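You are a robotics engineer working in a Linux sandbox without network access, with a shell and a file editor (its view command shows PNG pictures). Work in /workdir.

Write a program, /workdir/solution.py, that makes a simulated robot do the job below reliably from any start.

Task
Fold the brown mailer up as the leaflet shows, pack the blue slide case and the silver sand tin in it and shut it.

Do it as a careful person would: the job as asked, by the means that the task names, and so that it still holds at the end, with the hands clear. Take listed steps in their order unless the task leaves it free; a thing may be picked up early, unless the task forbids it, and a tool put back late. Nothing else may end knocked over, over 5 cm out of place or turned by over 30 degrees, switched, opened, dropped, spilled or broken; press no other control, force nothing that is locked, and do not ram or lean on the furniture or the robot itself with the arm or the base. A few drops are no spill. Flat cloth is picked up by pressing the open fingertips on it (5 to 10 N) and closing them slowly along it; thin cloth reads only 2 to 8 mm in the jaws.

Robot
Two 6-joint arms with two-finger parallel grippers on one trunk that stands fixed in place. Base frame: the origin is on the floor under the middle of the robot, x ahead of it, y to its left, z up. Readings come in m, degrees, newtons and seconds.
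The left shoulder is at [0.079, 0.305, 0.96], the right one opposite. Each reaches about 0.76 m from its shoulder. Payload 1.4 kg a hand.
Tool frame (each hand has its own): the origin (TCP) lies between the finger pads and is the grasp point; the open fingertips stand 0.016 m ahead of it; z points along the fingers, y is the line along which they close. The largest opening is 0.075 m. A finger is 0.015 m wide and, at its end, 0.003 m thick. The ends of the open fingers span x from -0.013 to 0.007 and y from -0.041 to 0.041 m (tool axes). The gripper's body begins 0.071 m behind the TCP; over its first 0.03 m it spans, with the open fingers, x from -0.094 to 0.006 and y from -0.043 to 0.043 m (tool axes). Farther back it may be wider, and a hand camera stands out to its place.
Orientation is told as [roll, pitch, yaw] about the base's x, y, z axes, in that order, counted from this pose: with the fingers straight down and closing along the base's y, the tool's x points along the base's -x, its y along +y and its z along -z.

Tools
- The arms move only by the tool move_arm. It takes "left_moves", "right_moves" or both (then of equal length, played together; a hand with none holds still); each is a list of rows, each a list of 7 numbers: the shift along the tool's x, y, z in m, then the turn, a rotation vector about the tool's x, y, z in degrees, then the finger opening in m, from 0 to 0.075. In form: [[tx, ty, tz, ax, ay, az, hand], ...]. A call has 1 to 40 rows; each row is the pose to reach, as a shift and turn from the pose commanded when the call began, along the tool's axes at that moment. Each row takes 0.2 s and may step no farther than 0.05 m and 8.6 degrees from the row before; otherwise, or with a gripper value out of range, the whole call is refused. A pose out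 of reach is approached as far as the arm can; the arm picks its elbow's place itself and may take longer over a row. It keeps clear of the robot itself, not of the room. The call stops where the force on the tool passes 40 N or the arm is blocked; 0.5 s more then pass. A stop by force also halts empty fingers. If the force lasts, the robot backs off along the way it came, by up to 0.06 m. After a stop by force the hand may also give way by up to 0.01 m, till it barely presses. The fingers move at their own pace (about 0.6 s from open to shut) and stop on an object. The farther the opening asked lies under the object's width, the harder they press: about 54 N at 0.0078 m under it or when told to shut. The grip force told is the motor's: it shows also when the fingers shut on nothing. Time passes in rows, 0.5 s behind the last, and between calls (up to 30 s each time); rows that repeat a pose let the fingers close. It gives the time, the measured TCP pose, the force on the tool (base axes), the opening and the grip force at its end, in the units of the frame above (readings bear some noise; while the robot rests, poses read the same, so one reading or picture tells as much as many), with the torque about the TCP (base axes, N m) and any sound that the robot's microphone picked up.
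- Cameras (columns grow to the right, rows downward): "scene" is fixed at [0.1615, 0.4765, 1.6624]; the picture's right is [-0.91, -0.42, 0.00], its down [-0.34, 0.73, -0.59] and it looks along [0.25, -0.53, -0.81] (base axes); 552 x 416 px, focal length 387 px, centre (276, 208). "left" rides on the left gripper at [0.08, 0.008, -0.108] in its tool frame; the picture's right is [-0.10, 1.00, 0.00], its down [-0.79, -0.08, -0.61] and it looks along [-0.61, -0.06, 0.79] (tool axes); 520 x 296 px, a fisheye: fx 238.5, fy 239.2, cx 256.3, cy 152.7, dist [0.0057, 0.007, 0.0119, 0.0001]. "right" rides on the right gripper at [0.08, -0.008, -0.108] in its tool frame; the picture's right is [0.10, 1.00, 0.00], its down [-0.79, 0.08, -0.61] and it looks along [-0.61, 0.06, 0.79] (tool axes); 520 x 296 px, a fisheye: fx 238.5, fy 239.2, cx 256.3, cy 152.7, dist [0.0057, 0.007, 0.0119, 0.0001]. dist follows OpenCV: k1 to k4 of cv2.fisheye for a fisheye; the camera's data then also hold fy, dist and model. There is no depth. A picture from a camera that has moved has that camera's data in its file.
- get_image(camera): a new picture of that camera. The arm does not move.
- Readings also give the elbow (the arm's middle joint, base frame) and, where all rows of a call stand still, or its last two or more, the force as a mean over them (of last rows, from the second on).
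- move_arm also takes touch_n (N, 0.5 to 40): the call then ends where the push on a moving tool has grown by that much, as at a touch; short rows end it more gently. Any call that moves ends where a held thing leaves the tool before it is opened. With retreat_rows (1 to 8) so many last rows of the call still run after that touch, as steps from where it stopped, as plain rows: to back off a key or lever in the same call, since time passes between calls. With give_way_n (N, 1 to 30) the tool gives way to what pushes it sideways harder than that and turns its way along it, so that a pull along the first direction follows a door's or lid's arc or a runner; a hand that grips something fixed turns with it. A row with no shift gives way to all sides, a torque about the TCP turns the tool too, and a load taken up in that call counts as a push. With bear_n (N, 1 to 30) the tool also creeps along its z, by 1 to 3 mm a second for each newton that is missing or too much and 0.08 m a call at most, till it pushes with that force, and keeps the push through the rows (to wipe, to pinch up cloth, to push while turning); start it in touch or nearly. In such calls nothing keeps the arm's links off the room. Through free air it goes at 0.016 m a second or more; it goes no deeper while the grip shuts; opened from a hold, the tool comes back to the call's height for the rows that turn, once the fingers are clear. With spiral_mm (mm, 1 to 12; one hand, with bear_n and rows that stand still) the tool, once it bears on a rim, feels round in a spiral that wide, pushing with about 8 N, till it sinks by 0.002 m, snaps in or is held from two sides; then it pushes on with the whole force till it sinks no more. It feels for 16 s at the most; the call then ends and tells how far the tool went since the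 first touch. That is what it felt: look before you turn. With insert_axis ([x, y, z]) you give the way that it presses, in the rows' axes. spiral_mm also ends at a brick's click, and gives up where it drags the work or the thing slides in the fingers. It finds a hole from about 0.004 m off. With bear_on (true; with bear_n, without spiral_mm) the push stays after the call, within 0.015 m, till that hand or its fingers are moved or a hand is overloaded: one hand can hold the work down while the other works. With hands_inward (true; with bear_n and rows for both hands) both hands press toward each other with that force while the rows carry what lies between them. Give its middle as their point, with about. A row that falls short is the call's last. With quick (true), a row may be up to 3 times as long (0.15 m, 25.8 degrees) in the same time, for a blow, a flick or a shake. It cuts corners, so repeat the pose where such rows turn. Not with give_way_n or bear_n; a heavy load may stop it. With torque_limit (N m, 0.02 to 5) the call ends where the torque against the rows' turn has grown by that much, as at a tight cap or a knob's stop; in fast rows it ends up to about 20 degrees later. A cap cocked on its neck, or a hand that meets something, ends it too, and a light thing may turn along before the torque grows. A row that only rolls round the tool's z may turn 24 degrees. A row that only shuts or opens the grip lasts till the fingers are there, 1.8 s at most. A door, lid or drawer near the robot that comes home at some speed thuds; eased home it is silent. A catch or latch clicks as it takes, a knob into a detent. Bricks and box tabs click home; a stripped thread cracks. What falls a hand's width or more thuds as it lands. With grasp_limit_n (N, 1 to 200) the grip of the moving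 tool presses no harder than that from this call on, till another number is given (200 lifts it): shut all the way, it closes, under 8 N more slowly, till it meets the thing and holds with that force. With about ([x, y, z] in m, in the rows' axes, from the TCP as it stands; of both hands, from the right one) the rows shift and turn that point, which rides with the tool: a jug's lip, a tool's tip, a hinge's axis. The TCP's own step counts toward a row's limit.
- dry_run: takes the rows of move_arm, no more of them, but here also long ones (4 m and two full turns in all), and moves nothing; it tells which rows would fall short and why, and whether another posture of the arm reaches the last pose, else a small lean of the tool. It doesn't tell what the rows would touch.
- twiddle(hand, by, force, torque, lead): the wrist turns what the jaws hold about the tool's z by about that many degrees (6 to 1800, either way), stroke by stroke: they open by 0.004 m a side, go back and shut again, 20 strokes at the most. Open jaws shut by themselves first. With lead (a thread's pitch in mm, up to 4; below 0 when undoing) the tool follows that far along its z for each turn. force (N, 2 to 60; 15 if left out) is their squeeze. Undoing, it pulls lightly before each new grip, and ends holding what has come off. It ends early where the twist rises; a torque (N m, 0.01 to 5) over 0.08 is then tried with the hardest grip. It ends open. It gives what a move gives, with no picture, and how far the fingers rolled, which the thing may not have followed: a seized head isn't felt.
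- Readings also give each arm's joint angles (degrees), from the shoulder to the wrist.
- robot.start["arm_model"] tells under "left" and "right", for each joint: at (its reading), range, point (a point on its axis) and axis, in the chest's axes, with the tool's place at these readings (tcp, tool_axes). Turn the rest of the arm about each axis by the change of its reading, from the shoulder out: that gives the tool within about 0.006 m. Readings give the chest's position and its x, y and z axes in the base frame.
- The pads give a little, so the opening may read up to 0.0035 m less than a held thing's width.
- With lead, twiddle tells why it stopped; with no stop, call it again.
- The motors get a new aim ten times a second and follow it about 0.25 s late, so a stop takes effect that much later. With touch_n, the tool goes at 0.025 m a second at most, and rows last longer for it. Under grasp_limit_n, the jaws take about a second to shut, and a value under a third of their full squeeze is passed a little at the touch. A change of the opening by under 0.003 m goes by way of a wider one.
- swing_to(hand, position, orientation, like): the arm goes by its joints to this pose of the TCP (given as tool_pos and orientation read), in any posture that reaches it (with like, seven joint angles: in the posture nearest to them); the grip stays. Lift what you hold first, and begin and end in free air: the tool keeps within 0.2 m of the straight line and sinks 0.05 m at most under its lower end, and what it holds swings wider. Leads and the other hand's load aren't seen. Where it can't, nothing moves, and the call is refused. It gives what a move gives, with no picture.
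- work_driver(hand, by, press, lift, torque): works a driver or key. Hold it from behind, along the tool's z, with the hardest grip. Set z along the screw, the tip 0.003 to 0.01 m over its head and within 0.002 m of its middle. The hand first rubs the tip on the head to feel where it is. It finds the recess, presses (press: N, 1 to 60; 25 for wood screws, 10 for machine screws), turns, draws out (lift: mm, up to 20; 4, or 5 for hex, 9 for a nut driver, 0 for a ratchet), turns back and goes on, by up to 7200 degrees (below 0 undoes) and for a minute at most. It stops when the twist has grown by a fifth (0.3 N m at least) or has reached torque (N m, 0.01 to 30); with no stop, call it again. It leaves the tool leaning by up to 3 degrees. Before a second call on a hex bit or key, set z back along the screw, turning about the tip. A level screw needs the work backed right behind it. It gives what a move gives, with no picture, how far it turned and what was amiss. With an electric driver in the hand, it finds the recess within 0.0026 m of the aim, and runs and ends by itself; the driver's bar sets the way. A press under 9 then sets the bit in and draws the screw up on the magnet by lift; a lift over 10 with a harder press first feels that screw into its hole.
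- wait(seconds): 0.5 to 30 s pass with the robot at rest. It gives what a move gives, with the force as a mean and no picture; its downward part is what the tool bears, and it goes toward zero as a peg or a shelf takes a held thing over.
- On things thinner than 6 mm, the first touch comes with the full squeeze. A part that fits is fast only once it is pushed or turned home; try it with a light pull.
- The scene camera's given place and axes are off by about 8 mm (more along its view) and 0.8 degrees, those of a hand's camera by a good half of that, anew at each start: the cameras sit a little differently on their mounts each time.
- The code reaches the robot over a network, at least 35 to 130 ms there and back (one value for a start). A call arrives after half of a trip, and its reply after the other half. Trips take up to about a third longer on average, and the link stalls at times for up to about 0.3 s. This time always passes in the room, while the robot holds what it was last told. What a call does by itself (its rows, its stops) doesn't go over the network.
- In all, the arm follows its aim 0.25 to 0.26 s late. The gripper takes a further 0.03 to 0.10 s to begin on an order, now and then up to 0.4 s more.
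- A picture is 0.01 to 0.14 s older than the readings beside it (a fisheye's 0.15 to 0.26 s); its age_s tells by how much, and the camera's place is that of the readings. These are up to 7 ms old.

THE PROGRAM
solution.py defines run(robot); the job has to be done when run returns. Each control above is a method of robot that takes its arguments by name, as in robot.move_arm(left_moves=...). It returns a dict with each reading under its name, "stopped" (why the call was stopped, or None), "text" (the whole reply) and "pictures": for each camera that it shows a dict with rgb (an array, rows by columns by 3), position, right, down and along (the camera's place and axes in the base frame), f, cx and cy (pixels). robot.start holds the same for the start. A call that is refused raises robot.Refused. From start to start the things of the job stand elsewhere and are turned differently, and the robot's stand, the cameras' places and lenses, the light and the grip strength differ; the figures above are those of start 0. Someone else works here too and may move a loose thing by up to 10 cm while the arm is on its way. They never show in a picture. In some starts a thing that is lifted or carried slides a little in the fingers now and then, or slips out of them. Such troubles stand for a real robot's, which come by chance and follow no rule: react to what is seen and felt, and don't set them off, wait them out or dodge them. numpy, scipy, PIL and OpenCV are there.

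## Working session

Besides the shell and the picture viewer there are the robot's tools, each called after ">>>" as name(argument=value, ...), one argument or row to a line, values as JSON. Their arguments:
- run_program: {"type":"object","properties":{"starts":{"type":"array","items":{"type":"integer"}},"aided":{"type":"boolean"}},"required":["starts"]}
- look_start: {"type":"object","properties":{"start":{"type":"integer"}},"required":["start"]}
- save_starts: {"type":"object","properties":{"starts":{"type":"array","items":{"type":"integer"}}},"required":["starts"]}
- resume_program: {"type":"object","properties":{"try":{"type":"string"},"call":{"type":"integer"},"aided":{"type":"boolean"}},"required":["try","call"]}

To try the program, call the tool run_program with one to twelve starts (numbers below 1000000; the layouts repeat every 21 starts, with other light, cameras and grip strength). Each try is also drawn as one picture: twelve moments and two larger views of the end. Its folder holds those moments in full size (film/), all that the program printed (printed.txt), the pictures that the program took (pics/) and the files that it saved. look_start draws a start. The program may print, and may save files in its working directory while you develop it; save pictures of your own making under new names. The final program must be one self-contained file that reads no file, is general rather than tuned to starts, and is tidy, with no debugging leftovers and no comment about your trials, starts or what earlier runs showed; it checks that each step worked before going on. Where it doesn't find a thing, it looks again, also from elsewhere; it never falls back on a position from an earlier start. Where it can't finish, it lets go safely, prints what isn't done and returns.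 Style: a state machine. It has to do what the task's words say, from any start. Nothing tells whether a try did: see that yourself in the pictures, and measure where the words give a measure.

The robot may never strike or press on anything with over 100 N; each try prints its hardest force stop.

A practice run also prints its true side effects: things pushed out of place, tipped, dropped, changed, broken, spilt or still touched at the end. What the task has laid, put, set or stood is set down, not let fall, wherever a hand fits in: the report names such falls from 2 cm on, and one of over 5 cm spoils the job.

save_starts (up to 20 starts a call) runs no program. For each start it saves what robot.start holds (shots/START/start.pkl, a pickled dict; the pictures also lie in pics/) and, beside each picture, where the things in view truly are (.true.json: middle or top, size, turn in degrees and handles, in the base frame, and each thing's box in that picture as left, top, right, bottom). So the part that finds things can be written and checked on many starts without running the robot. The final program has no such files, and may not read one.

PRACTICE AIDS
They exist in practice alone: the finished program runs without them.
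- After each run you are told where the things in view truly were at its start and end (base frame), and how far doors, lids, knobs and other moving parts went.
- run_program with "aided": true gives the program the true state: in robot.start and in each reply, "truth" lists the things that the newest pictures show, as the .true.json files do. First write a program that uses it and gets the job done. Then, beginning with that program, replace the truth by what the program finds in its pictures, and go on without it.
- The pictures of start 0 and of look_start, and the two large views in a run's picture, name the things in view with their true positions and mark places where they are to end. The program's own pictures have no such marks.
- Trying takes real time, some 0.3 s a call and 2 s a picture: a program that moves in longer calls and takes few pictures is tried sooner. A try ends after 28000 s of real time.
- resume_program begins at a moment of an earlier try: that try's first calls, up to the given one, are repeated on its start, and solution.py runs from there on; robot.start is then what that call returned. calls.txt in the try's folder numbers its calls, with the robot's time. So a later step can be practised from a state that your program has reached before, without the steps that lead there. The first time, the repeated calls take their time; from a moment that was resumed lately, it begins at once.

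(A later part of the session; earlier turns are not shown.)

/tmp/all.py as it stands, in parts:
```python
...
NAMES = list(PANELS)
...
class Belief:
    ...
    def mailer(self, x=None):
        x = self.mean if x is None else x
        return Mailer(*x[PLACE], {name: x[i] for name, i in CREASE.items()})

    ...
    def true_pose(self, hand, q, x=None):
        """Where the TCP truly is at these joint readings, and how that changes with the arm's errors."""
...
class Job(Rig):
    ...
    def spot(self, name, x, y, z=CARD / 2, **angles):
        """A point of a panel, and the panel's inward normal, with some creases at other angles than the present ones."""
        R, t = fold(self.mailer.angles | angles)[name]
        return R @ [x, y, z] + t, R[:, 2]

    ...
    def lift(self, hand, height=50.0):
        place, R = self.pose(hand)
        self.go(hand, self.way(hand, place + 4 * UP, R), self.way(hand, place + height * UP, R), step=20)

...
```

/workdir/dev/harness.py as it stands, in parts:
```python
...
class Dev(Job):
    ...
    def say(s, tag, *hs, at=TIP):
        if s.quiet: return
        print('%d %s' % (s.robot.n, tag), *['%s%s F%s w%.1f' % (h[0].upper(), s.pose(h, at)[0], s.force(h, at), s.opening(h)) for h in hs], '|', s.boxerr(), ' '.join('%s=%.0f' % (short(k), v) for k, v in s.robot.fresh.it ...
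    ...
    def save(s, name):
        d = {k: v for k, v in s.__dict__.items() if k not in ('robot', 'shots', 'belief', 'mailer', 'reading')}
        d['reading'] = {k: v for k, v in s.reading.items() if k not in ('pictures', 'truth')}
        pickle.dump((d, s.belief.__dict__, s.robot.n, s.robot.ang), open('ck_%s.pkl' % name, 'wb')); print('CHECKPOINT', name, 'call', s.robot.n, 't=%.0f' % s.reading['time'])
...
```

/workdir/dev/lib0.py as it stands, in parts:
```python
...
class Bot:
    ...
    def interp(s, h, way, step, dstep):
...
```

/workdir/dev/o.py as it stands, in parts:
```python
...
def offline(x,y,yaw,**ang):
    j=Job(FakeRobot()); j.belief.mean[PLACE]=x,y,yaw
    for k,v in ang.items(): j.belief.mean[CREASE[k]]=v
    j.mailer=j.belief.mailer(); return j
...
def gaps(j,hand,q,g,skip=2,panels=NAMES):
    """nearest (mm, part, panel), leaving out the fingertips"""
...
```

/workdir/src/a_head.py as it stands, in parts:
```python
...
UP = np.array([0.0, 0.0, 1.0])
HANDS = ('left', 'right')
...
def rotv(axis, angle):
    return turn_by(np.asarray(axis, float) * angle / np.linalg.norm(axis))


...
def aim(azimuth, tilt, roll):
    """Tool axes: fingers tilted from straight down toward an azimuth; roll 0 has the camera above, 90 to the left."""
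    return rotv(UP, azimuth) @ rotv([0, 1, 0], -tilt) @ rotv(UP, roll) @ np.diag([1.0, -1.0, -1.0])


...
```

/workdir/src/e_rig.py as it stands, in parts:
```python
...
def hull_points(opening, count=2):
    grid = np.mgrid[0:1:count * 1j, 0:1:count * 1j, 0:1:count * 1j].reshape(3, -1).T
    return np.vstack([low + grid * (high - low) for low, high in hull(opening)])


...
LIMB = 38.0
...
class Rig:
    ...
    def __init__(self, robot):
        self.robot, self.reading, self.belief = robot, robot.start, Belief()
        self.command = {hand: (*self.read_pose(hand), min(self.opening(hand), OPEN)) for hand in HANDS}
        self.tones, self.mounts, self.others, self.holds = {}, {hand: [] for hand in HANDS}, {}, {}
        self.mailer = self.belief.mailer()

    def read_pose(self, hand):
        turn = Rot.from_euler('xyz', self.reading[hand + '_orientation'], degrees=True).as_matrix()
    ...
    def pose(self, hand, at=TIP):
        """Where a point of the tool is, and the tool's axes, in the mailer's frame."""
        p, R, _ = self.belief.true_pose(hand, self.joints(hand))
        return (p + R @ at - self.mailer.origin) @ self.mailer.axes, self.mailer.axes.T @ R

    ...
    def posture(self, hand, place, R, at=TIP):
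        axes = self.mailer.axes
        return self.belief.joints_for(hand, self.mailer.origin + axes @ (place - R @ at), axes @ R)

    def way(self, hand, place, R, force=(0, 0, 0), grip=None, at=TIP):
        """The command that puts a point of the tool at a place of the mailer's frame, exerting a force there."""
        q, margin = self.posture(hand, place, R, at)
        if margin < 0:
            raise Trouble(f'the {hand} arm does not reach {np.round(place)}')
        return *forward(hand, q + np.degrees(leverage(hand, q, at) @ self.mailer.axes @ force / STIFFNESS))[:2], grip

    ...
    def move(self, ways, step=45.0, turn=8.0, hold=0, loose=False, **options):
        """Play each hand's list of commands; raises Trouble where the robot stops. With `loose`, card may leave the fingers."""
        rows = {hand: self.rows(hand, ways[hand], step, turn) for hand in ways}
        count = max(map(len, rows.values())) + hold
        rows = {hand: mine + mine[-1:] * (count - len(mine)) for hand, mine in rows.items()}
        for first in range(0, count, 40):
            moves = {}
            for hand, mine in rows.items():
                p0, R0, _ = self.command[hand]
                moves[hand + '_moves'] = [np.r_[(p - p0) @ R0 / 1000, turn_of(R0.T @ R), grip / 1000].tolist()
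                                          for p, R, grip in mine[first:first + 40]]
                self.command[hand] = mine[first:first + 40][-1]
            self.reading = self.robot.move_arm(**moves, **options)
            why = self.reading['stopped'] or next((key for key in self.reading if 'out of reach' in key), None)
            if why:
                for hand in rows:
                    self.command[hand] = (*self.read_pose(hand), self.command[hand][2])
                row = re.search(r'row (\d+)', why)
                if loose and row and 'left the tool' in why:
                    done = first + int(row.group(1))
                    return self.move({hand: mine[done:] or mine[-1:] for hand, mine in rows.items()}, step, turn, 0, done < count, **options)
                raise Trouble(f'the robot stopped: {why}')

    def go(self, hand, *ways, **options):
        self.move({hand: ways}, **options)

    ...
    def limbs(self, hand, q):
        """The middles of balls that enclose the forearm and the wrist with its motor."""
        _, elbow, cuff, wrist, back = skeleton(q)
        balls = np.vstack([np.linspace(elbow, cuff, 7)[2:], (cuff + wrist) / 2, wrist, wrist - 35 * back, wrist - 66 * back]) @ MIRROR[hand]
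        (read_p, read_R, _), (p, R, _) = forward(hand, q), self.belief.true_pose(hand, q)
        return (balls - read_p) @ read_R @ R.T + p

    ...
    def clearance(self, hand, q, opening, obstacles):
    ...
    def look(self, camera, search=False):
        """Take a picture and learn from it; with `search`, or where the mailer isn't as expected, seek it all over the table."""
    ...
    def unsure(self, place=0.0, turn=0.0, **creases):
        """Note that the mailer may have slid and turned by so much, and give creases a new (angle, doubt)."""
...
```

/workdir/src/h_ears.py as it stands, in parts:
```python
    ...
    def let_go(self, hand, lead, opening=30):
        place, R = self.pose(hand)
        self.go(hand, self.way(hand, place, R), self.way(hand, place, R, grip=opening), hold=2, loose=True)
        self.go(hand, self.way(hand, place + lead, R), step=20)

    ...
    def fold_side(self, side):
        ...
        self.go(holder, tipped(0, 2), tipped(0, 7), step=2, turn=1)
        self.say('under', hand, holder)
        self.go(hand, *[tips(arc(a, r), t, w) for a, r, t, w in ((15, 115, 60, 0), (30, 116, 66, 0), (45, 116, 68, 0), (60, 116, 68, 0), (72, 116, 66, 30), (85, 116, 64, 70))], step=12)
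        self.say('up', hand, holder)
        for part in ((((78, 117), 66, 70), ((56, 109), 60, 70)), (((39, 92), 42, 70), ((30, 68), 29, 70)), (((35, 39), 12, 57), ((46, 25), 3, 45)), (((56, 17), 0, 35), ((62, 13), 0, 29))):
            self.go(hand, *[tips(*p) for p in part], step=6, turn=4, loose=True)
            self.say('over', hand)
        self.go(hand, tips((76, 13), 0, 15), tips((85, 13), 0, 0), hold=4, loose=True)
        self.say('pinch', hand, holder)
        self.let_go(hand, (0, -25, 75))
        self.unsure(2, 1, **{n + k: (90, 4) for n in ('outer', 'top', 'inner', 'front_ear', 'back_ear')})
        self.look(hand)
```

```bash
cd /workdir; python3 - <<'E'
s=open('src/h_ears.py').read()
s=s.replace("""        self.say('pinch', hand, holder)
        self.let_go(hand, (0, -25, 75))
""","""        self.say('pinch', hand, holder)
        self.save('pinched')
        self.seat(side)

    def seat(self, side):
        holder, hand, k = HANDS[side < 0], HANDS[side > 0], '-+'[side > 0]
        place, R = self.pose(hand)
        self.go(hand, self.way(hand, place, R, (4 * side, 0, -8)), step=6, loose=True)
        self.say('load', hand)
        self.go(hand, self.way(hand, place + [3 * side, 0, 0], R, (4 * side, 0, -8), 16), hold=3, loose=True)
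        self.say('drag', hand)
        self.go(hand, self.way(hand, place + [3 * side, 0, -2], R, (5 * side, 0, -11), 16), hold=1, loose=True)
        self.say('drag', hand)
        self.let_go(hand, (0, -25, 75))
        self.say('free', hand)
""")
open('src/h_ears.py','w').write(s)
E
./mk "fold_side:1" 034/hold_back1
```

```text
/workdir/runs/034_start6/ck_hold_back1.pkl call 114
```

>>> resume_program(
  try="034_start6",
  call=114,
  aided=true,
)

```text
start 6: the program ran to its end; ended at 297 s after 17 calls; force stops 0; side effects: sample mailer back is still touched; sample mailer left back ear is still touched; picture: runs/040_start6/film.png
truly, at the start (base frame, m): brown mailer middle [0.461, 0.053, 0.741], turned 172.0 degrees; blue slide case middle [0.496, 0.336, 0.749], turned 46.0 degrees; brown mailer inside top [0.46, 0.049, 0.743], turned 172.0 degrees; silver sand tin middle [0.424, -0.367, 0.749], turned -23.0 degrees; brown mailer right lid wing middle [0.337, -0.1, 0.741], turned to 0.0 degrees (shut 90.0, open 0.0); brown mailer right back ear middle [0.341, -0.014, 0.741], turned to 0.0 degrees (shut 90.0, open 0.0); brown mailer lid middle [0.436, -0.114, 0.741], turned to -0.0 degrees (shut 90.0, open 0.0); brown mailer tuck flap middle [0.424, -0.194, 0.741], turned to -0.0 degrees (shut 90.0, open 0.0); brown mailer back wall middle [0.448, -0.032, 0.741], turned to -0.0 degrees (shut 90.0, open 0.0); brown mailer right outer wall middle [0.342, 0.071, 0.741], turned to -0.0 degrees (shut 90.0, open 0.0); brown mailer right wall top middle [0.308, 0.076, 0.741], turned to 0.0 degrees (shut 90.0, open 0.0); brown mailer right inner wall middle [0.274, 0.081, 0.741], turned to 0.0 degrees (shut 90.0, open 0.0);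 brown mailer left lid wing middle [0.535, -0.129, 0.741], turned to 0.0 degrees (shut 90.0, open 0.0); brown mailer left back ear middle [0.556, -0.046, 0.741], turned to 0.0 degrees (shut 90.0, open 0.0); brown mailer right front ear middle [0.366, 0.152, 0.741], turned to -0.0 degrees (shut 90.0, open 0.0); brown mailer front wall middle [0.473, 0.137, 0.741], turned to 0.0 degrees (shut 90.0, open 0.0)
truly, at the end (base frame, m): brown mailer middle [0.43, 0.003, 0.742], turned -90.0 degrees; blue slide case middle [0.496, 0.336, 0.749], turned 46.0 degrees; brown mailer inside top [0.434, 0.003, 0.744], turned -90.0 degrees; silver sand tin middle [0.424, -0.367, 0.749], turned -23.0 degrees; brown mailer left back ear middle [0.485, 0.111, 0.771], turned to -0.1 degrees (shut 90.0, open 0.0); brown mailer right wall top middle [0.431, -0.082, 0.806], turned to 81.6 degrees (shut 90.0, open 0.0); brown mailer right front ear middle [0.399, -0.082, 0.774], turned to 89.5 degrees (shut 90.0, open 0.0); brown mailer left lid wing middle [0.485, 0.103, 0.857], turned to 0.2 degrees (shut 90.0, open 0.0); brown mailer right inner wall middle [0.431, -0.079, 0.776], turned to 97.7 degrees (shut 90.0, open 0.0); brown mailer right outer wall middle [0.431, -0.086, 0.774], turned to 89.6 degrees (shut 90.0, open 0.0); brown mailer left outer wall middle [0.43, 0.123, 0.742], turned to 0.6 degrees (shut 90.0, open 0.0); brown mailer back wall middle [0.485, 0.003, 0.773], turned to 89.6 degrees (shut 90.0, open 0.0); brown mailer right back ear middle [0.461, -0.082, 0.773], turned to 89.5 degrees (shut 90.0, open 0.0); brown mailer right lid wing middle [0.485, -0.097, 0.858], turned to 0.1 degrees (shut 90.0, open 0.0); brown mailer left wall top middle [0.431, 0.157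, 0.742], turned to -0.1 degrees (shut 90.0, open 0.0); brown mailer lid middle [0.485, 0.003, 0.857], turned to 1.1 degrees (shut 90.0, open 0.0)
truly, parts that move: brown mailer right lid wing turns from 90 (shut) to 0 (open) degrees: 0 at the start, 0 to 0.2 on the way, 0.1 at the end; brown mailer right back ear turns from 90 (shut) to 0 (open) degrees: 0 at the start, 0 to 90 on the way, 89.5 at the end; brown mailer lid turns from 90 (shut) to 0 (open) degrees: -0 at the start, -0 to 1.2 on the way, 1.1 at the end; brown mailer tuck flap turns from 90 (shut) to 0 (open) degrees: -0 at the start, -0 to -0 on the way, -0 at the end; brown mailer back wall turns from 90 (shut) to 0 (open) degrees: -0 at the start, -0 to 89.9 on the way, 89.6 at the end; brown mailer right outer wall turns from 90 (shut) to 0 (open) degrees: -0 at the start, -0 to 90.4 on the way, 89.6 at the end; brown mailer right wall top turns from 90 (shut) to 0 (open) degrees: 0 at the start, 0 to 98.9 on the way, 81.6 at the end; brown mailer right inner wall turns from 90 (shut) to 0 (open) degrees: 0 at the start, 0 to 108.5 on the way, 97.7 at the end
116 look right 0.74 box err -2 -1 1.1 front=88(+1~1) back=89(+1~1) fe-=-19(+1~1)
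117 tipped L[-77.1  54.7  53.4] F[ 3.5  1.7 -4.5] w1.8 | box err -0 -3 0.1 TILT 8 z24 front=88 back=88 fe-=-19 o-=-2 top-=4 i-=6
119 under R[202.4  -4.8  11.1] F[ 1.5 -0.8  0.9] w0.0 L[-72.4  53.2  40.5] F[ 0.2  0.2 -7.1] w1.8 | box err -0 -1 1.1 back=90 fe-=-19 fe+=87 o+=8 top+=5 i+=5
120 up R[114.   -5.9  85.8] F[-0.2 -0.1 -0.6] w69.7 L[-72.4  53.3  40.6] F[ 0.3  0.3 -7.2] w1.8 | box err -0 -1 1.1 back=90 fe+=89 be+=89 o+=82 top+=6 i+=6
121 over R[75.7 -5.9 78.4] F[-3.4  0.6 -1.6] w69.6 | box err -0 -1 1.1 back=90 fe+=90 be+=90 o+=90 top+=26 i+=13
122 over R[59.7 -4.2 52.3] F[ 0.5 -0.3  0.4] w69.7 | box err 1 -1 1.1 front=88 back=90 fe+=90 be+=90 o+=90 top+=79 i+=12
123 over R[66.  -3.3 25.1] F[ 0.4 -0.9  0.2] w45.0 | box err 1 -1 1.1 front=88 back=90 fe+=90 be+=90 o+=90 top+=99 i+=40
124 over R[75.4 -3.  16.2] F[-0.4  0.9 -3.3] w31.5 | box err 1 0 1.1 front=88 back=90 fe+=89 be+=90 o+=89 top+=98 i+=59
125 pinch R[84.7 -3.3 14.7] F[-0.2 -0.2 -1. ] w8.3 L[-72.7  53.2  40.4] F[ 0.7  0.6 -7.2] w1.8 | box err 1 -1 1.1 front=87 back=90 fe+=90 be+=90 o+=90 top+=72 i+=108
CHECKPOINT pinched call 125 t=289
126 load R[88.6 -5.9 11.6] F[ 3.8 -1.2 -5.1] w8.3 | box err 1 -1 1.1 front=87 back=90 fe+=90 be+=90 o+=90 top+=72 i+=108
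127 drag R[ 95.5 -14.5   5.2] F[ 3.9 -1.9  0.4] w16.9 | box err -2 1 1.1 front=87 back=90 fe+=90 be+=90 o+=90 top+=79 i+=101
128 drag R[ 96.1 -15.8   3. ] F[ 5.1 -1.6 -3.3] w16.9 | box err -2 1 1.1 front=87 back=90 fe+=90 be+=90 o+=90 top+=80 i+=101
   SOUND 130 ['heard: click, click']
130 free R[ 95.9 -40.3  76.5] F[ 0.3 -1.2  2.8] w29.6 | box err -2 2 1.1 back=90 fe+=90 be+=90 o+=90 top+=82 i+=98
131 look right 0.75 box err -1 1 1.1 back=90(+0~1) fe+=90(+0~4) be+=90(+0~4) o+=90(-1~1) top+=82(+8~4) i+=98(-8~4)
CHECKPOINT fold_side1 call 131 t=297
```

```bash
cd /workdir
python3 - <<'E'
s=open('src/h_ears.py').read()
a=s.index("        self.go(hand, self.way(hand, place, R, (4 * side, 0, -8)), step=6, loose=True)")
s=s[:a]+"""        self.clicks = 0
        self.go(hand, self.way(hand, place, R, (2 * side, 0, -3)), self.way(hand, place, R, (2.5 * side, 0, -3), 12), step=4, hold=3, loose=True)
        self.say('drag', hand)
        self.let_go(hand, (0, -25, 70), 34)
        self.say('free', hand)
        self.go(hand, self.way(hand, (81.5 * side, 0, 84), R, grip=0), self.way(hand, (81.5 * side, 0, 72), R), step=10)
        for force in (8, 13, 18):
            self.go(hand, self.way(hand, (81.5 * side, 0, 68), R, -force * UP), step=5)
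            self.say('press', hand)
            if self.clicks >= 2:
                break
        self.lift(hand)
        self.unsure(2, 1, **{n + k: (90, 4) for n in ('outer', 'top', 'inner', 'front_ear', 'back_ear')})
        self.look(hand)

"""
open('src/h_ears.py','w').write(s)
s=open('src/e_rig.py').read()
s=s.replace("""            self.reading = self.robot.move_arm(**moves, **options)
""","""            self.reading = self.robot.move_arm(**moves, **options)
            self.clicks += str(self.reading.get('heard')).count('click')
""").replace("        self.mailer = self.belief.mailer()\n\n    def read_pose","        self.mailer, self.clicks = self.belief.mailer(), 0\n\n    def read_pose")
open('src/e_rig.py','w').write(s)
E
./mk "seat:1 swap:1 fold_ears:-1 fold_side:-1" 040/pinched
```

```text
/workdir/runs/040_start6/ck_pinched.pkl call 125
```

>>> resume_program(
  try="040_start6",
  call=125,
  aided=true,
)

```text
start 6: the program ran to its end; ended at 388 s after 45 calls; force stops 0; side effects: sample mailer front is still touched; picture: runs/041_start6/film.png
truly, at the start (base frame, m): brown mailer middle [0.461, 0.053, 0.741], turned 172.0 degrees; blue slide case middle [0.496, 0.336, 0.749], turned 46.0 degrees; brown mailer inside top [0.46, 0.049, 0.743], turned 172.0 degrees; silver sand tin middle [0.424, -0.367, 0.749], turned -23.0 degrees; brown mailer right lid wing middle [0.337, -0.1, 0.741], turned to 0.0 degrees (shut 90.0, open 0.0); brown mailer right back ear middle [0.341, -0.014, 0.741], turned to 0.0 degrees (shut 90.0, open 0.0); brown mailer lid middle [0.436, -0.114, 0.741], turned to -0.0 degrees (shut 90.0, open 0.0); brown mailer tuck flap middle [0.424, -0.194, 0.741], turned to -0.0 degrees (shut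 90.0, open 0.0); brown mailer back wall middle [0.448, -0.032, 0.741], turned to -0.0 degrees (shut 90.0, open 0.0); brown mailer right outer wall middle [0.342, 0.071, 0.741], turned to -0.0 degrees (shut 90.0, open 0.0); brown mailer right wall top middle [0.308, 0.076, 0.741], turned to 0.0 degrees (shut 90.0, open 0.0); brown mailer right inner wall middle [0.274, 0.081, 0.741], turned to 0.0 degrees (shut 90.0, open 0.0); brown mailer left lid wing middle [0.535, -0.129, 0.741], turned to 0.0 degrees (shut 90.0, open 0.0); brown mailer left back ear middle [0.556, -0.046, 0.741], turned to 0.0 degrees (shut 90.0, open 0.0); brown mailer right front ear middle [0.366, 0.152, 0.741], turned to -0.0 degrees (shut 90.0, open 0.0); brown mailer front wall middle [0.473, 0.137, 0.741], turned to 0.0 degrees (shut 90.0, open 0.0)
truly, at the end (base frame, m): brown mailer middle [0.429, -0.004, 0.741], turned -90.0 degrees; blue slide case middle [0.496, 0.336, 0.749], turned 46.0 degrees; brown mailer inside top [0.433, -0.004, 0.743], turned -90.0 degrees; brown mailer front wall middle [0.375, -0.003, 0.773], turned to 90.3 degrees (shut 90.0, open 0.0); brown mailer left wall top middle [0.43, 0.081, 0.805], turned to 84.8 degrees (shut 90.0, open 0.0); brown mailer right inner wall middle [0.429, -0.085, 0.774], turned to 93.2 degrees (shut 90.0, open 0.0); brown mailer right wall top middle [0.428, -0.089, 0.805], turned to 86.1 degrees (shut 90.0, open 0.0); brown mailer right outer wall middle [0.428, -0.092, 0.773], turned to 89.6 degrees (shut 90.0, open 0.0); brown mailer left lid wing middle [0.498, 0.096, 0.856], turned to -1.1 degrees (shut 90.0, open 0.0); brown mailer left inner wall middle [0.43, 0.078, 0.774], turned to 94.5 degrees (shut 90.0, open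 0.0); brown mailer left outer wall middle [0.43, 0.085, 0.773], turned to 89.6 degrees (shut 90.0, open 0.0); brown mailer right back ear middle [0.462, -0.089, 0.774], turned to 89.4 degrees (shut 90.0, open 0.0); brown mailer left front ear middle [0.4, 0.082, 0.771], turned to 89.5 degrees (shut 90.0, open 0.0); brown mailer left back ear middle [0.463, 0.081, 0.774], turned to 89.4 degrees (shut 90.0, open 0.0); brown mailer lid middle [0.496, -0.004, 0.856], turned to -0.8 degrees (shut 90.0, open 0.0); brown mailer back wall middle [0.487, -0.004, 0.773], turned to 83.8 degrees (shut 90.0, open 0.0)
truly, parts that move: brown mailer right lid wing turns from 90 (shut) to 0 (open) degrees: 0 at the start, 0 to 0.2 on the way, 0.1 at the end; brown mailer right back ear turns from 90 (shut) to 0 (open) degrees: 0 at the start, 0 to 90 on the way, 89.4 at the end; brown mailer lid turns from 90 (shut) to 0 (open) degrees: -0 at the start, -1.7 to 1.2 on the way, -0.8 at the end; brown mailer tuck flap turns from 90 (shut) to 0 (open) degrees: -0 at the start, -0 to 16.1 on the way, 16.1 at the end; brown mailer back wall turns from 90 (shut) to 0 (open) degrees: -0 at the start, -0 to 89.9 on the way, 83.8 at the end; brown mailer right outer wall turns from 90 (shut) to 0 (open) degrees: -0 at the start, -0 to 90.4 on the way, 89.6 at the end; brown mailer right wall top turns from 90 (shut) to 0 (open) degrees: 0 at the start, 0 to 98.9 on the way, 86.1 at the end; brown mailer right inner wall turns from 90 (shut) to 0 (open) degrees: 0 at the start, 0 to 108.5 on the way, 93.2 at the end
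e-=158 be-=79 fe+=90 be+=89 o+=90 top+=86 i+=93
152 look left 0.73 box err 0 -2 -0.1 front=90(+1~1) back=83(+3~1) fe-=86(-2~2) be-=79(+3~2) fe+=90(+1~4) be+=89(+1~4) o+=90(-1~1) top+=86(+4~4) i+=93(-3~4)
CHECKPOINT fold_ears-1 call 152 t=351
154 look left 0.58 box err 1 -1 0.1 front=90(+0~1) back=83(+1~1) fe-=86(-3~2) fe+=90(+1~4) be+=89(+1~4) o+=90(-1~1) top+=86(+5~4) i+=93(-3~4)
155 tipped R[ 42.8 -53.7  43.9] F[ 1.1 -0.3  0.1] w2.4 | box err -0 -1 0.1 TILT 7 z11 front=90 back=83 fe-=86 fe+=90 be+=89 o+=90 top+=86 i+=93
157 under L[-204.3   -6.6   10.5] F[ 1.9  1.2 -0.8] w0.3 R[ 40.4 -56.2  36.9] F[ 0.2  0.  -5.3] w2.4 | box err -3 -0 0.1 front=90 back=83 fe-=86 be-=79 o-=7 top-=4 i-=4 fe+=90 be+=89 o+=90 top+=86 i+=93
158 up L[-115.2   -5.9   87. ] F[ 3.   0.9 -1.8] w70.1 R[ 40.3 -56.2  36.9] F[ 0.3 -0.1 -5.3] w2.4 | box err -3 -0 1.1 front=90 fe-=89 be-=88 o-=80 top-=6 i-=5 fe+=90 be+=89 o+=90 top+=86 i+=93
159 over L[-75.   -5.8  78.5] F[ 2.   1.  -1.3] w70.1 | box err -3 -0 1.1 front=90 fe-=90 be-=90 o-=90 top-=24 i-=13 fe+=90 be+=89 o+=90 top+=86 i+=93
160 over L[-60.3  -3.8  54.1] F[ 1.6  1.4 -3.6] w70.1 | box err -3 -0 1.1 front=90 fe-=90 be-=90 o-=90 top-=77 i-=12 fe+=90 be+=89 o+=90 top+=86 i+=93
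161 over L[-65.3  -0.5  26.8] F[-0.7 -0.5 -0.4] w44.6 | box err -3 -0 1.1 front=90 back=84 fe-=90 be-=90 o-=90 top-=90 i-=49 fe+=90 be+=89 o+=90 top+=86 i+=93
162 over L[-73.7  -2.   15.5] F[-0.4 -0.1 -1. ] w29.1 | box err -3 -0 1.1 front=90 back=84 fe-=90 be-=90 o-=90 top-=90 i-=70 fe+=90 be+=89 o+=90 top+=86 i+=93
163 pinch L[-83.1  -1.6  14.9] F[-0.2 -1.2  0.3] w8.3 R[ 40.2 -56.   36.9] F[ 0.4 -0.1 -5.2] w2.4 | box err -3 -0 1.1 front=90 back=84 fe-=90 be-=90 o-=90 top-=69 i-=111 fe+=90 be+=89 o+=90 top+=86 i+=93
CHECKPOINT pinched call 163 t=378
164 drag L[-86.8  -4.2  10.9] F[-2.3 -1.4  1.3] w12.7 | box err -2 -0 0.1 front=90 back=84 fe-=90 be-=90 o-=90 top-=74 i-=106 fe+=90 be+=89 o+=90 top+=86 i+=93
166 free L[-87.9 -27.3  78.7] F[-0.1 -1.8  4.4] w33.8 | box err -2 -0 0.1 front=90 fe-=90 be-=90 o-=90 top-=75 i-=104 fe+=90 be+=89 o+=90 top+=86 i+=93
   SOUND 168 ['heard: click, click']
168 press L[-81.1  -1.9  67.7] F[-0.1  0.4 -8.7] w0.2 | box err -2 -0 0.1 front=90 fe-=90 be-=90 o-=90 top-=86 i-=94 fe+=90 be+=89 o+=90 top+=86 i+=93
170 look left 0.63 box err -1 1 0.1 front=90(-0~1) fe-=90(+0~4) be-=89(+1~4) o-=90(+1~1) top-=85(+5~4) i-=94(-4~4) fe+=90(+1~4) be+=89(+0~4) o+=90(-1~1) top+=86(+4~3) i+=93(-4~3)
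CHECKPOINT fold_side-1 call 170 t=388
```

```bash
cd /workdir
cat dev/o.py; sed -n 1,143p src/d_belief.py
```

```text
import glob, json, pickle, time, os, sys
open('/tmp/all.py','w').write(''.join(open(_f).read() for _f in sorted(glob.glob('/workdir/src/[a-y]_*.py')))); exec(compile(open('/tmp/all.py').read(),'/tmp/all.py','exec'))
from PIL import Image
np.set_printoptions(precision=1,suppress=True,linewidth=170)
def loadpic(f):
    f=f.replace('.png',''); c=json.load(open(f+'.json')); c['rgb']=np.array(Image.open(f+'.png').convert('RGB')); return c
def draw(view,mailer,sc=1.3):
    im=cv2.resize(view.rgb,None,fx=sc,fy=sc,interpolation=cv2.INTER_CUBIC)
    idx,P,uv,n,o=visible_edges(view,mailer)
    if len(idx):
        off,pl,hid=find_edges(view,uv,n,o,3)
        for p,oo,f,l,h in zip(uv,o,off,pl,hid):
            col=(120,120,255) if h else ((0,255,0) if oo else (0,255,255)) if (l>0.3 and abs(f)<1.5) else (255,0,0)
            cv2.circle(im,tuple(np.round((p+0.5)*sc-0.5).astype(int)),1,col,-1)
    return im
def sheet(ims,cols,out='/workdir/pics/a.png'):
    h=max(i.shape[0] for i in ims); w=max(i.shape[1] for i in ims); rows=(len(ims)+cols-1)//cols
    W=np.zeros((rows*h,cols*w,3),np.uint8)
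    for k,i in enumerate(ims): W[k//cols*h:k//cols*h+i.shape[0],k%cols*w:k%cols*w+i.shape[1]]=i
    Image.fromarray(W).save(out)
def things(k,cam='scene'):
    return {t['name']:t for t in json.load(open(f'/workdir/shots/{k}/pics/000_{cam}.true.json'))['things']}
class FakeRobot:
    """plays moves perfectly; no pictures"""
    def __init__(s,k=6): s.start=pickle.load(open(f'/workdir/shots/{k}/start.pkl','rb'))
def offline(x,y,yaw,**ang):
    j=Job(FakeRobot()); j.belief.mean[PLACE]=x,y,yaw
    for k,v in ang.items(): j.belief.mean[CREASE[k]]=v
    j.mailer=j.belief.mailer(); return j
def sketch(j,qs,views=((90,0),(0,0),(0,89.9)),sc=0.9,size=(500,380),c=(0,0,110)):
    """qs: list of (hand,q,opening); box frame"""
    m=j.mailer; loc=lambda P:(P-m.origin)@m.axes; polys=[]; ims=[]
    for n,(Rn,t) in fold(m.angles).items(): polys.append((np.c_[PANELS[n][3],np.full(len(PANELS[n][3]),1.5)]@Rn.T+t,(200,160,100),0))
    for hand,q,g in qs:
        col=(90,90,220) if hand=='left' else (90,200,90); p,R,_=j.belief.true_pose(hand,q)
        for b in hull_points(g).reshape(-1,8,3): polys.append((loc(b@R.T+p),col,1))
        for b in j.limbs(hand,q): polys.append((loc(b[None]),col,2))
    for az,el in views:
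        a,e=np.radians([az,el]); d=np.array([np.sin(a)*np.cos(e),-np.cos(a)*np.cos(e),np.sin(e)]); r=np.array([np.cos(a),np.sin(a),0]); u=np.cross(d,r)
        im=np.full((size[1],size[0],3),255,np.uint8)
        for P,col,kind in sorted(polys,key=lambda t:(t[0]@d).mean()):
            Q=P-c; uv=np.c_[size[0]/2+sc*Q@r,size[1]/2-sc*Q@u].astype(np.int32)
            if kind==2: uv=cv2.ellipse2Poly(tuple(map(int,uv[0])),(int(LIMB*sc),)*2,0,0,360,20)
            if kind: uv=cv2.convexHull(uv)
            ov=im.copy(); cv2.fillPoly(ov,[uv],col); im=cv2.addWeighted(im,0.5,ov,0.5,0); cv2.polylines(im,[uv],True,(0,0,0),1)
        ims.append(im)
    return np.hstack(ims)
def gaps(j,hand,q,g,skip=2,panels=NAMES):
    """nearest (mm, part, panel), leaving out the fingertips"""
    p,R,_=j.belief.true_pose(hand,q); B=hull(g); out=[]; balls=j.limbs(hand,q)
    nm=['body','motor','cam']+['fin%d'%(i//2) for i in range(10)]
    for n,pts,Rn,t in zip(NAMES,PANEL_POINTS,*j.mailer.panels()):
        if n not in panels: continue
        P=pts@Rn.T+t; near=((P-p)@R)[:,None]
        d=np.linalg.norm(np.maximum(np.maximum(B[:,0]-near,near-B[:,1]),0),axis=2).min(0)
        out+=[(round(v),a,n) for i,(v,a) in enumerate(zip(d,nm)) if not 3<=i<3+2*skip]+[(round(cdist(balls,P).min()-LIMB),'arm',n)]
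    out.append((round(min((hull_points(g)[:24]@R.T+p)[:,2].min(),balls[:,2].min()-LIMB)-TABLE),'any','table'))
    return sorted(set(out))[:3]
# ---------------------------------------------------------------- what is known
PLACE = np.arange(3)
CREASE = {name: 3 + i for i, name in enumerate(CREASES)}
# An arm's error: joint offsets, shift and turn of its base, of its tool, and a rest that holds near one posture only.
ARM_SD = np.array([2.0] * 6 + [12.0] * 3 + [0.7] * 3 + [1.5] * 3 + [0.5] * 3 + [1.0] * 3 + [0.25] * 3)
ARM = {hand: 3 + len(CREASES) + len(ARM_SD) * i + np.arange(len(ARM_SD)) for i, hand in enumerate(HANDS)}
SCENE = ARM['right'][-1] + 1 + np.arange(6)
REACHES = (20, 14, 10, 7, 5, 4, 3, 3)


def cross_matrix(v):
    return np.cross(np.eye(3), v)


class Belief:
    """A Kalman filter over the mailer's place and creases and the errors of both arms and of the scene camera."""

    def __init__(self):
        sd = np.r_[[100.0, 100.0, 60.0], [0.3] * len(CREASES), ARM_SD, ARM_SD, [8.0] * 3, [0.8] * 3]
        self.mean, self.cov = np.zeros(len(sd)), np.diag(sd ** 2)
        self.posture = {hand: np.zeros(6) for hand in HANDS}

    def mailer(self, x=None):
        x = self.mean if x is None else x
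        return Mailer(*x[PLACE], {name: x[i] for name, i in CREASE.items()})

    def assume(self, index, value, sd):
        self.mean[index] = value
        self.cov[index, :] = self.cov[:, index] = 0
        self.cov[index, index] = np.square(sd)

    def loosen(self, index, sd):
        self.cov[index, index] += np.square(sd)

    def nearness(self, hand, q):
        return np.exp(-0.5 * np.sum(((q - self.posture[hand]) / 45) ** 2))

    def true_pose(self, hand, q, x=None):
        """Where the TCP truly is at these joint readings, and how that changes with the arm's errors."""
        e = (self.mean if x is None else x)[ARM[hand]]
        near, shoulder = self.nearness(hand, q), MIRROR[hand] @ SHOULDER
        p, R, J = forward(hand, q + e[:6])
        one, nil = np.eye(3), np.zeros((3, 3))
        change = np.block([[np.radians(J[:3]), one, np.radians(cross_matrix(shoulder - p)), R, nil, near * one, nil],
                           [J[3:], nil, one, nil, R, nil, near * one]])
        p, R = shoulder + turn_by(e[9:12]) @ (p - shoulder) + e[6:9], turn_by(e[9:12]) @ R
        return p + R @ e[12:15] + near * e[18:21], turn_by(near * e[21:24]) @ R @ turn_by(e[15:18]), change

    def joints_for(self, hand, p, R):
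        """The joint readings at which the TCP truly has this pose, and their margin."""
        offsets = self.mean[ARM[hand]][:6]
        goal_p, goal_R = p, R
        for _ in range(3):
            q, margin = inverse(hand, goal_p, goal_R)
            q = q - offsets
            got_p, got_R, _ = self.true_pose(hand, q)
            goal_p, goal_R = goal_p + p - got_p, R @ got_R.T @ goal_R
        return q, min(margin + 3, (q - RANGES[:, 0]).min(), (RANGES[:, 1] - q).min(), q[2] - ELBOW_KINK - 8)

    def corrected(self, view, x=None):
        """The view with its camera where it truly is, the errors that this depends on, and how."""
        x = self.mean if x is None else x
        if view.hand is None:
            return view.moved(x[SCENE]), SCENE, np.eye(6)
        read_p, read_R, _ = forward(view.hand, view.joints)
        p, R, change = self.true_pose(view.hand, view.joints, x)
        return view.moved(np.r_[p - read_p, turn_of(R @ read_R.T)]), ARM[view.hand], change

    def arrive(self, view):
        """Let the posture-bound part of an arm's error fade as far as the arm has moved since its last picture."""
        if view.hand is not None:
            near, local = self.nearness(view.hand, view.joints), ARM[view.hand][18:]
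            self.mean[local] *= near
            self.cov[local, :] *= near
            self.cov[:, local] *= near
            self.loosen(local, ARM_SD[18:] * np.sqrt(1.1 - near ** 2))
            self.posture[view.hand] = view.joints

    def slopes(self, view, x, P, panel, normal):
        """How far the pictures of points on panels move along the given normals for each unit of the state."""
        view, errors, change = self.corrected(view, x)
        mailer, uv = self.mailer(x), view.project(P)
        Rs, ts = mailer.panels()
        pull = np.stack([((view.project(P + 0.1 * e) - uv) * normal).sum(1) * 10 for e in np.eye(3)], 1)
        J = np.zeros((len(P), len(x)))
        J[:, PLACE] = np.c_[pull[:, :2], np.radians(np.cross(P - mailer.origin, pull)[:, 2])]
        for carried, (name, i) in zip(CARRIES, CREASE.items()):
            (_, at, out, _), n = PANELS[name], NAMES.index(name)
            J[:, i] = np.radians(np.cross(P - (Rs[n] @ at + ts[n]), pull) @ (Rs[n] @ np.cross(out, UP))) * carried[panel]
        J[:, errors] = -np.c_[pull, np.radians(np.cross(P - view.pivot, pull))] @ change
        return J

    def fit(self, view, x, reaches=REACHES):
        """From state x on, fit the mailer's edges to the picture: (score, share of the edges found, state, information)."""
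        prior = np.linalg.inv(self.cov)
        for reach in reaches:
            seen = self.corrected(view, x)[0]
            index, P, uv, normal, outline = visible_edges(seen, self.mailer(x))
            if len(index) < 8:
                return -np.inf, 0.0, x, prior
            offset, plain, hidden = find_edges(seen, uv, normal, outline, reach)
            J = self.slopes(view, x, P, EDGE_PANEL[index], normal)
            worth = np.where(outline, 1.0, 0.1 if reach > 10 else 0.4)
            move = np.zeros(len(x))
            for spread in np.geomspace(reach, max(1.0, reach / 5), 5):
                w = plain * worth / (1 + ((offset - J @ move) / spread) ** 2) ** 2 / (4 * spread ** 2)
                information = (J.T * w) @ J + prior
                move = np.linalg.solve(information, J.T @ (w * offset) - prior @ (x - self.mean))
            x = x + move
        found, expected = (plain * worth * (np.abs(offset - J @ move) < 1.5)).sum(), (worth * ~hidden).sum()
        surprise = (x - self.mean) @ prior @ (x - self.mean)
        return found - 0.4 * (expected - found) - 0.5 * surprise, found / max(expected, 20), x, information

    def drawn_to(self, view, mailer):
        """The likeliest state in which the view shows the mailer at the given place."""
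        corners = np.array(flip([(80, 50), (80, -50)]) + flip([(80, 50), (80, -50)], -1)) @ np.eye(2, 3)
        x, prior = self.mean.copy(), np.linalg.inv(self.cov)
        wanted = self.corrected(view)[0].project(corners @ mailer.axes.T + mailer.origin)
        normals = np.tile(np.eye(2), (4, 1))
        for _ in range(4):
            P = corners @ self.mailer(x).axes.T + self.mailer(x).origin
            miss = (wanted - self.corrected(view, x)[0].project(P)).ravel()
            J = self.slopes(view, x, np.repeat(P, 2, 0), np.zeros(8, int), normals)
            x += np.linalg.solve(J.T @ J / 4 + prior, J.T @ miss / 4 - prior @ (x - self.mean))
        return x

    def observe(self, view, start=None):
        """Learn from a picture, trying other angles for the creases that are little known. Returns the share of edges found."""
        self.arrive(view)
        best = self.fit(view, self.mean if start is None else start)
        for i in CREASE.values():
            sd = np.sqrt(self.cov[i, i])
            if sd > 4:
                for step in (-2, -1, 1, 2):
                    x = best[2].copy()
                    x[i] = self.mean[i] + step * sd
                    best = max(best, self.fit(view, x, REACHES[2:]), key=lambda fit: fit[0])
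        _, share, x, information = best
        if share > 0.45:
            self.mean, self.cov = x, np.linalg.inv(information)
        return share
```

View /workdir/runs/041_start6/film/11_388s.png

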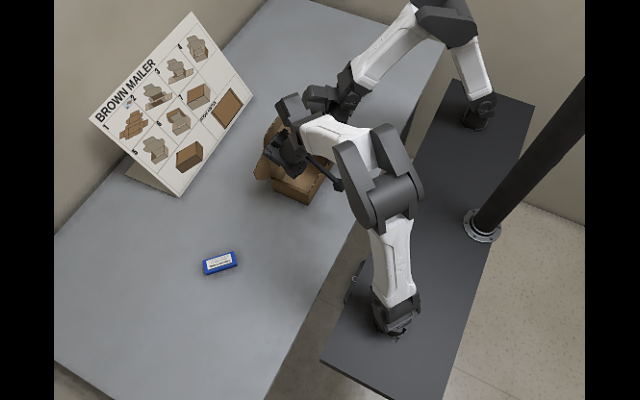

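```bash
cd /workdir; cat > /tmp/s1.py <<'E'
exec(open('/workdir/dev/o.py').read())
T=dict(front=88,back=84,tuck=0,**{n+k:90 for n in ('outer','top','inner','front_ear','back_ear') for k in '+-'})
def hh(j,h1,q1,g1,h2,q2,g2):
    p,R,_=j.belief.true_pose(h2,q2); sk=(j.limbs(h2,q2)[:,None]+LIMB*np.vstack([np.eye(3),-np.eye(3)])).reshape(-1,3)
    return j.clearance(h1,q1,g1,np.vstack([hull_points(g2,4)@R.T+p,sk]))
side=1
for X in (350,420):
    j=offline(X,0,-90,**T)
    for tl in (25,35,45):
        place,n=j.spot('lid',-48*side,200)
        R=rotv([1,0,0],-6)@aim(90-90*side,tl,180)
        q,m=j.posture('left',place,R); print(X,'holder',tl,q,round(m),gaps(j,'left',q,3,skip=5))
    Rh=rotv([1,0,0],-6)@aim(90-90*side,35,180); qh,_=j.posture('left',place,Rh)
    res=[]
    for tilt,roll,a0,a1 in itertools.product((50,60,70,80),(0,45,90,135,180,-135,-90,-45),(195,),(130,110,90)):
        worst=[];mm=99;hhm=99
        for a in (0,60,110,160):
            j2=offline(X,0,-90,**T,**{'wing+':a})
            P,n=j2.spot('wing+',121,178,-3)
            R=aim(np.interp(a,[0,160],[a0,a1]),tilt,roll)
            q,m=j2.posture('right',P,R); mm=min(mm,m)
            if m<3: break
            worst+=[(*gaps(j2,'right',q,0,skip=1,panels=[n for n in NAMES if n!='wing+'])[0],a)]; hhm=min(hhm,hh(j2,'right',q,0,'left',qh,3))
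        else: res.append((round(min(min(worst)[0],hhm)),tilt,roll,a0,a1,round(mm),min(worst),round(hhm)))
    for r in sorted(res,reverse=True)[:10]: print(r)
E
time python3 /tmp/s1.py
```

```text
350 holder 25 [ 29.7  36.   74.7  61.3  65.5 -57.3] 27 [(11, 'body', 'tuck'), (41, 'cam', 'tuck'), (41, 'motor', 'tuck')]
350 holder 35 [ 26.   31.5  84.1  52.3  56.4 -58.4] 36 [(16, 'body', 'tuck'), (46, 'motor', 'tuck'), (47, 'cam', 'tuck')]
350 holder 45 [ 22.4  28.4  92.6  43.1  47.  -58.8] 45 [(23, 'body', 'tuck'), (50, 'body', 'lid'), (53, 'body', 'wing-')]
(27, 70, 90, 195, 90, 4, (27, 'fin1', 'lid', 160), 60)
(24, 70, 135, 195, 90, 6, (24, 'fin1', 'lid', 160), 60)
(20, 60, 135, 195, 90, 18, (20, 'fin1', 'lid', 160), 60)
(19, 70, 135, 195, 110, 6, (19, 'fin1', 'lid', 160), 60)
(19, 70, 90, 195, 110, 4, (19, 'fin1', 'lid', 160), 60)
(19, 60, 180, 195, 90, 12, (19, 'fin1', 'lid', 160), 34)
(17, 60, 180, 195, 130, 12, (17, 'fin1', 'lid', 160), 60)
(17, 60, 180, 195, 110, 12, (17, 'fin1', 'lid', 160), 48)
(17, 60, 90, 195, 110, 16, (17, 'fin1', 'lid', 160), 60)
(16, 60, 135, 195, 110, 18, (16, 'fin1', 'lid', 160), 60)
420 holder 25 [ 25.7  56.7  38.4  78.8  65.  -61.6] 9 [(11, 'body', 'tuck'), (41, 'cam', 'tuck'), (41, 'motor', 'tuck')]
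420 holder 35 [ 22.4  49.1  54.5  66.7  55.7 -62.7] 21 [(16, 'body', 'tuck'), (46, 'motor', 'tuck'), (47, 'cam', 'tuck')]
420 holder 45 [ 19.1  44.5  65.9  56.5  46.2 -63.1] 31 [(23, 'body', 'tuck'), (50, 'body', 'lid'), (53, 'body', 'wing-')]
(19, 60, 180, 195, 90, 6, (19, 'fin1', 'lid', 160), 34)
(17, 60, 180, 195, 130, 6, (17, 'fin1', 'lid', 160), 60)
(17, 60, 180, 195, 110, 6, (17, 'fin1', 'lid', 160), 48)
(15, 50, 135, 195, 90, 4, (15, 'fin1', 'lid', 160), 60)
(14, 50, 180, 195, 110, 13, (14, 'fin1', 'lid', 160), 30)
(14, 50, 180, 195, 90, 13, (14, 'fin1', 'lid', 160), 20)
(12, 50, 180, 195, 130, 13, (12, 'fin1', 'lid', 160), 42)
(12, 50, 135, 195, 110, 4, (12, 'fin1', 'lid', 160), 60)
(6, 50, 135, 195, 130, 4, (6, 'fin3', 'tuck', 160), 60)
real	0m1.899s
user	0m1.868s
sys	0m0.128s
```

```bash
cd /workdir; cat > /tmp/s2.py <<'E'
exec(open('/tmp/s1.py').read().split('side=1')[0])
T.update({'wing+':94,'wing-':94}); del T['tuck']
for X in (350,420):
    j=offline(X,0,-90,**T,tuck=16)
    for tl in (50,55,60):
        R=aim(0,tl,0); qh,m=j.posture('left',np.array([-86,-5,66.]),R,np.array([-4.,0,16])); print(X,'holder',tl,qh,round(m),gaps(j,'left',qh,60,skip=3))
    res=[]
    for psi,roll,th in itertools.product((25,35,45,55,65),(0,180),(0,15)):
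        worst=[];mm=99;hhm=99
        for t in (10,40,70,102):
            j2=offline(X,0,-90,**T,tuck=t,lid=th*t/100)
            P,n=j2.spot('tuck',42,247)
            R=rotv([1,0,0],t+th*t/100-6)@aim(180,psi,roll)
            q,m=j2.posture('right',P,R); mm=min(mm,m)
            if m<0: break
            worst+=[(*gaps(j2,'right',q,3,skip=0,panels=[n for n in NAMES if n!='tuck'])[0],t)]; hhm=min(hhm,hh(j2,'right',q,0,'left',qh,60))
        else: res.append((round(min(min(worst)[0],hhm)),psi,roll,th,round(mm),min(worst),round(hhm),q))
    for r in sorted(res,key=lambda r:-r[0])[:10]: print(r)
    print('close')
    for roll,az,tl in itertools.product((0,180,90,-90),(90,120),(35,50)):
        worst=[];mm=99;hhm=99
        for th,t,tilt in ((0,53,0),(25,62,10),(45,80,tl*.6),(60,110,tl),(75,100,tl)):
            j2=offline(X,0,-90,**T,tuck=t,lid=th)
            P,n=j2.spot('tuck',0,253,-3)
            q,m=j2.posture('right',P,aim(az,tilt,roll)); mm=min(mm,m)
            if m<0: break
            worst+=[(*gaps(j2,'right',q,0,skip=1)[0],th)]; hhm=min(hhm,hh(j2,'right',q,0,'left',qh,60))
        else: print(roll,az,tl,round(mm),min(worst),round(hhm))
E
time python3 /tmp/s2.py
```

```text
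350 holder 50 [  9.7  30.7 134.7   3.3  41.  104.9] 13 [(37, 'fin3', 'wing-'), (41, 'fin3', 'lid'), (42, 'fin3', 'outer-')]
350 holder 55 [  8.3  33.9 135.   -0.6  35.9 104.3] 14 [(40, 'fin3', 'wing-'), (42, 'any', 'table'), (42, 'fin3', 'outer-')]
350 holder 60 [  7.2  37.3 135.2  -4.8  30.8 104.2] 14 [(32, 'any', 'table'), (42, 'fin3', 'outer-'), (42, 'fin3', 'top-')]
close
90 120 35 4 (0, 'fin2', 'tuck', 60) 47
90 120 50 4 (2, 'fin1', 'tuck', 75) 26
420 holder 50 [  7.8  39.8 115.3  15.7  40.6 102. ] 16 [(37, 'fin3', 'wing-'), (41, 'fin3', 'lid'), (42, 'fin3', 'outer-')]
420 holder 55 [  6.7  42.3 115.6  12.6  35.6 101.6] 16 [(40, 'fin3', 'wing-'), (42, 'any', 'table'), (42, 'fin3', 'outer-')]
420 holder 60 [  5.8  45.  115.7   9.3  30.5 101.5] 16 [(32, 'any', 'table'), (42, 'fin3', 'outer-'), (42, 'fin3', 'top-')]
close
real	0m1.178s
user	0m1.302s
sys	0m0.071s
```

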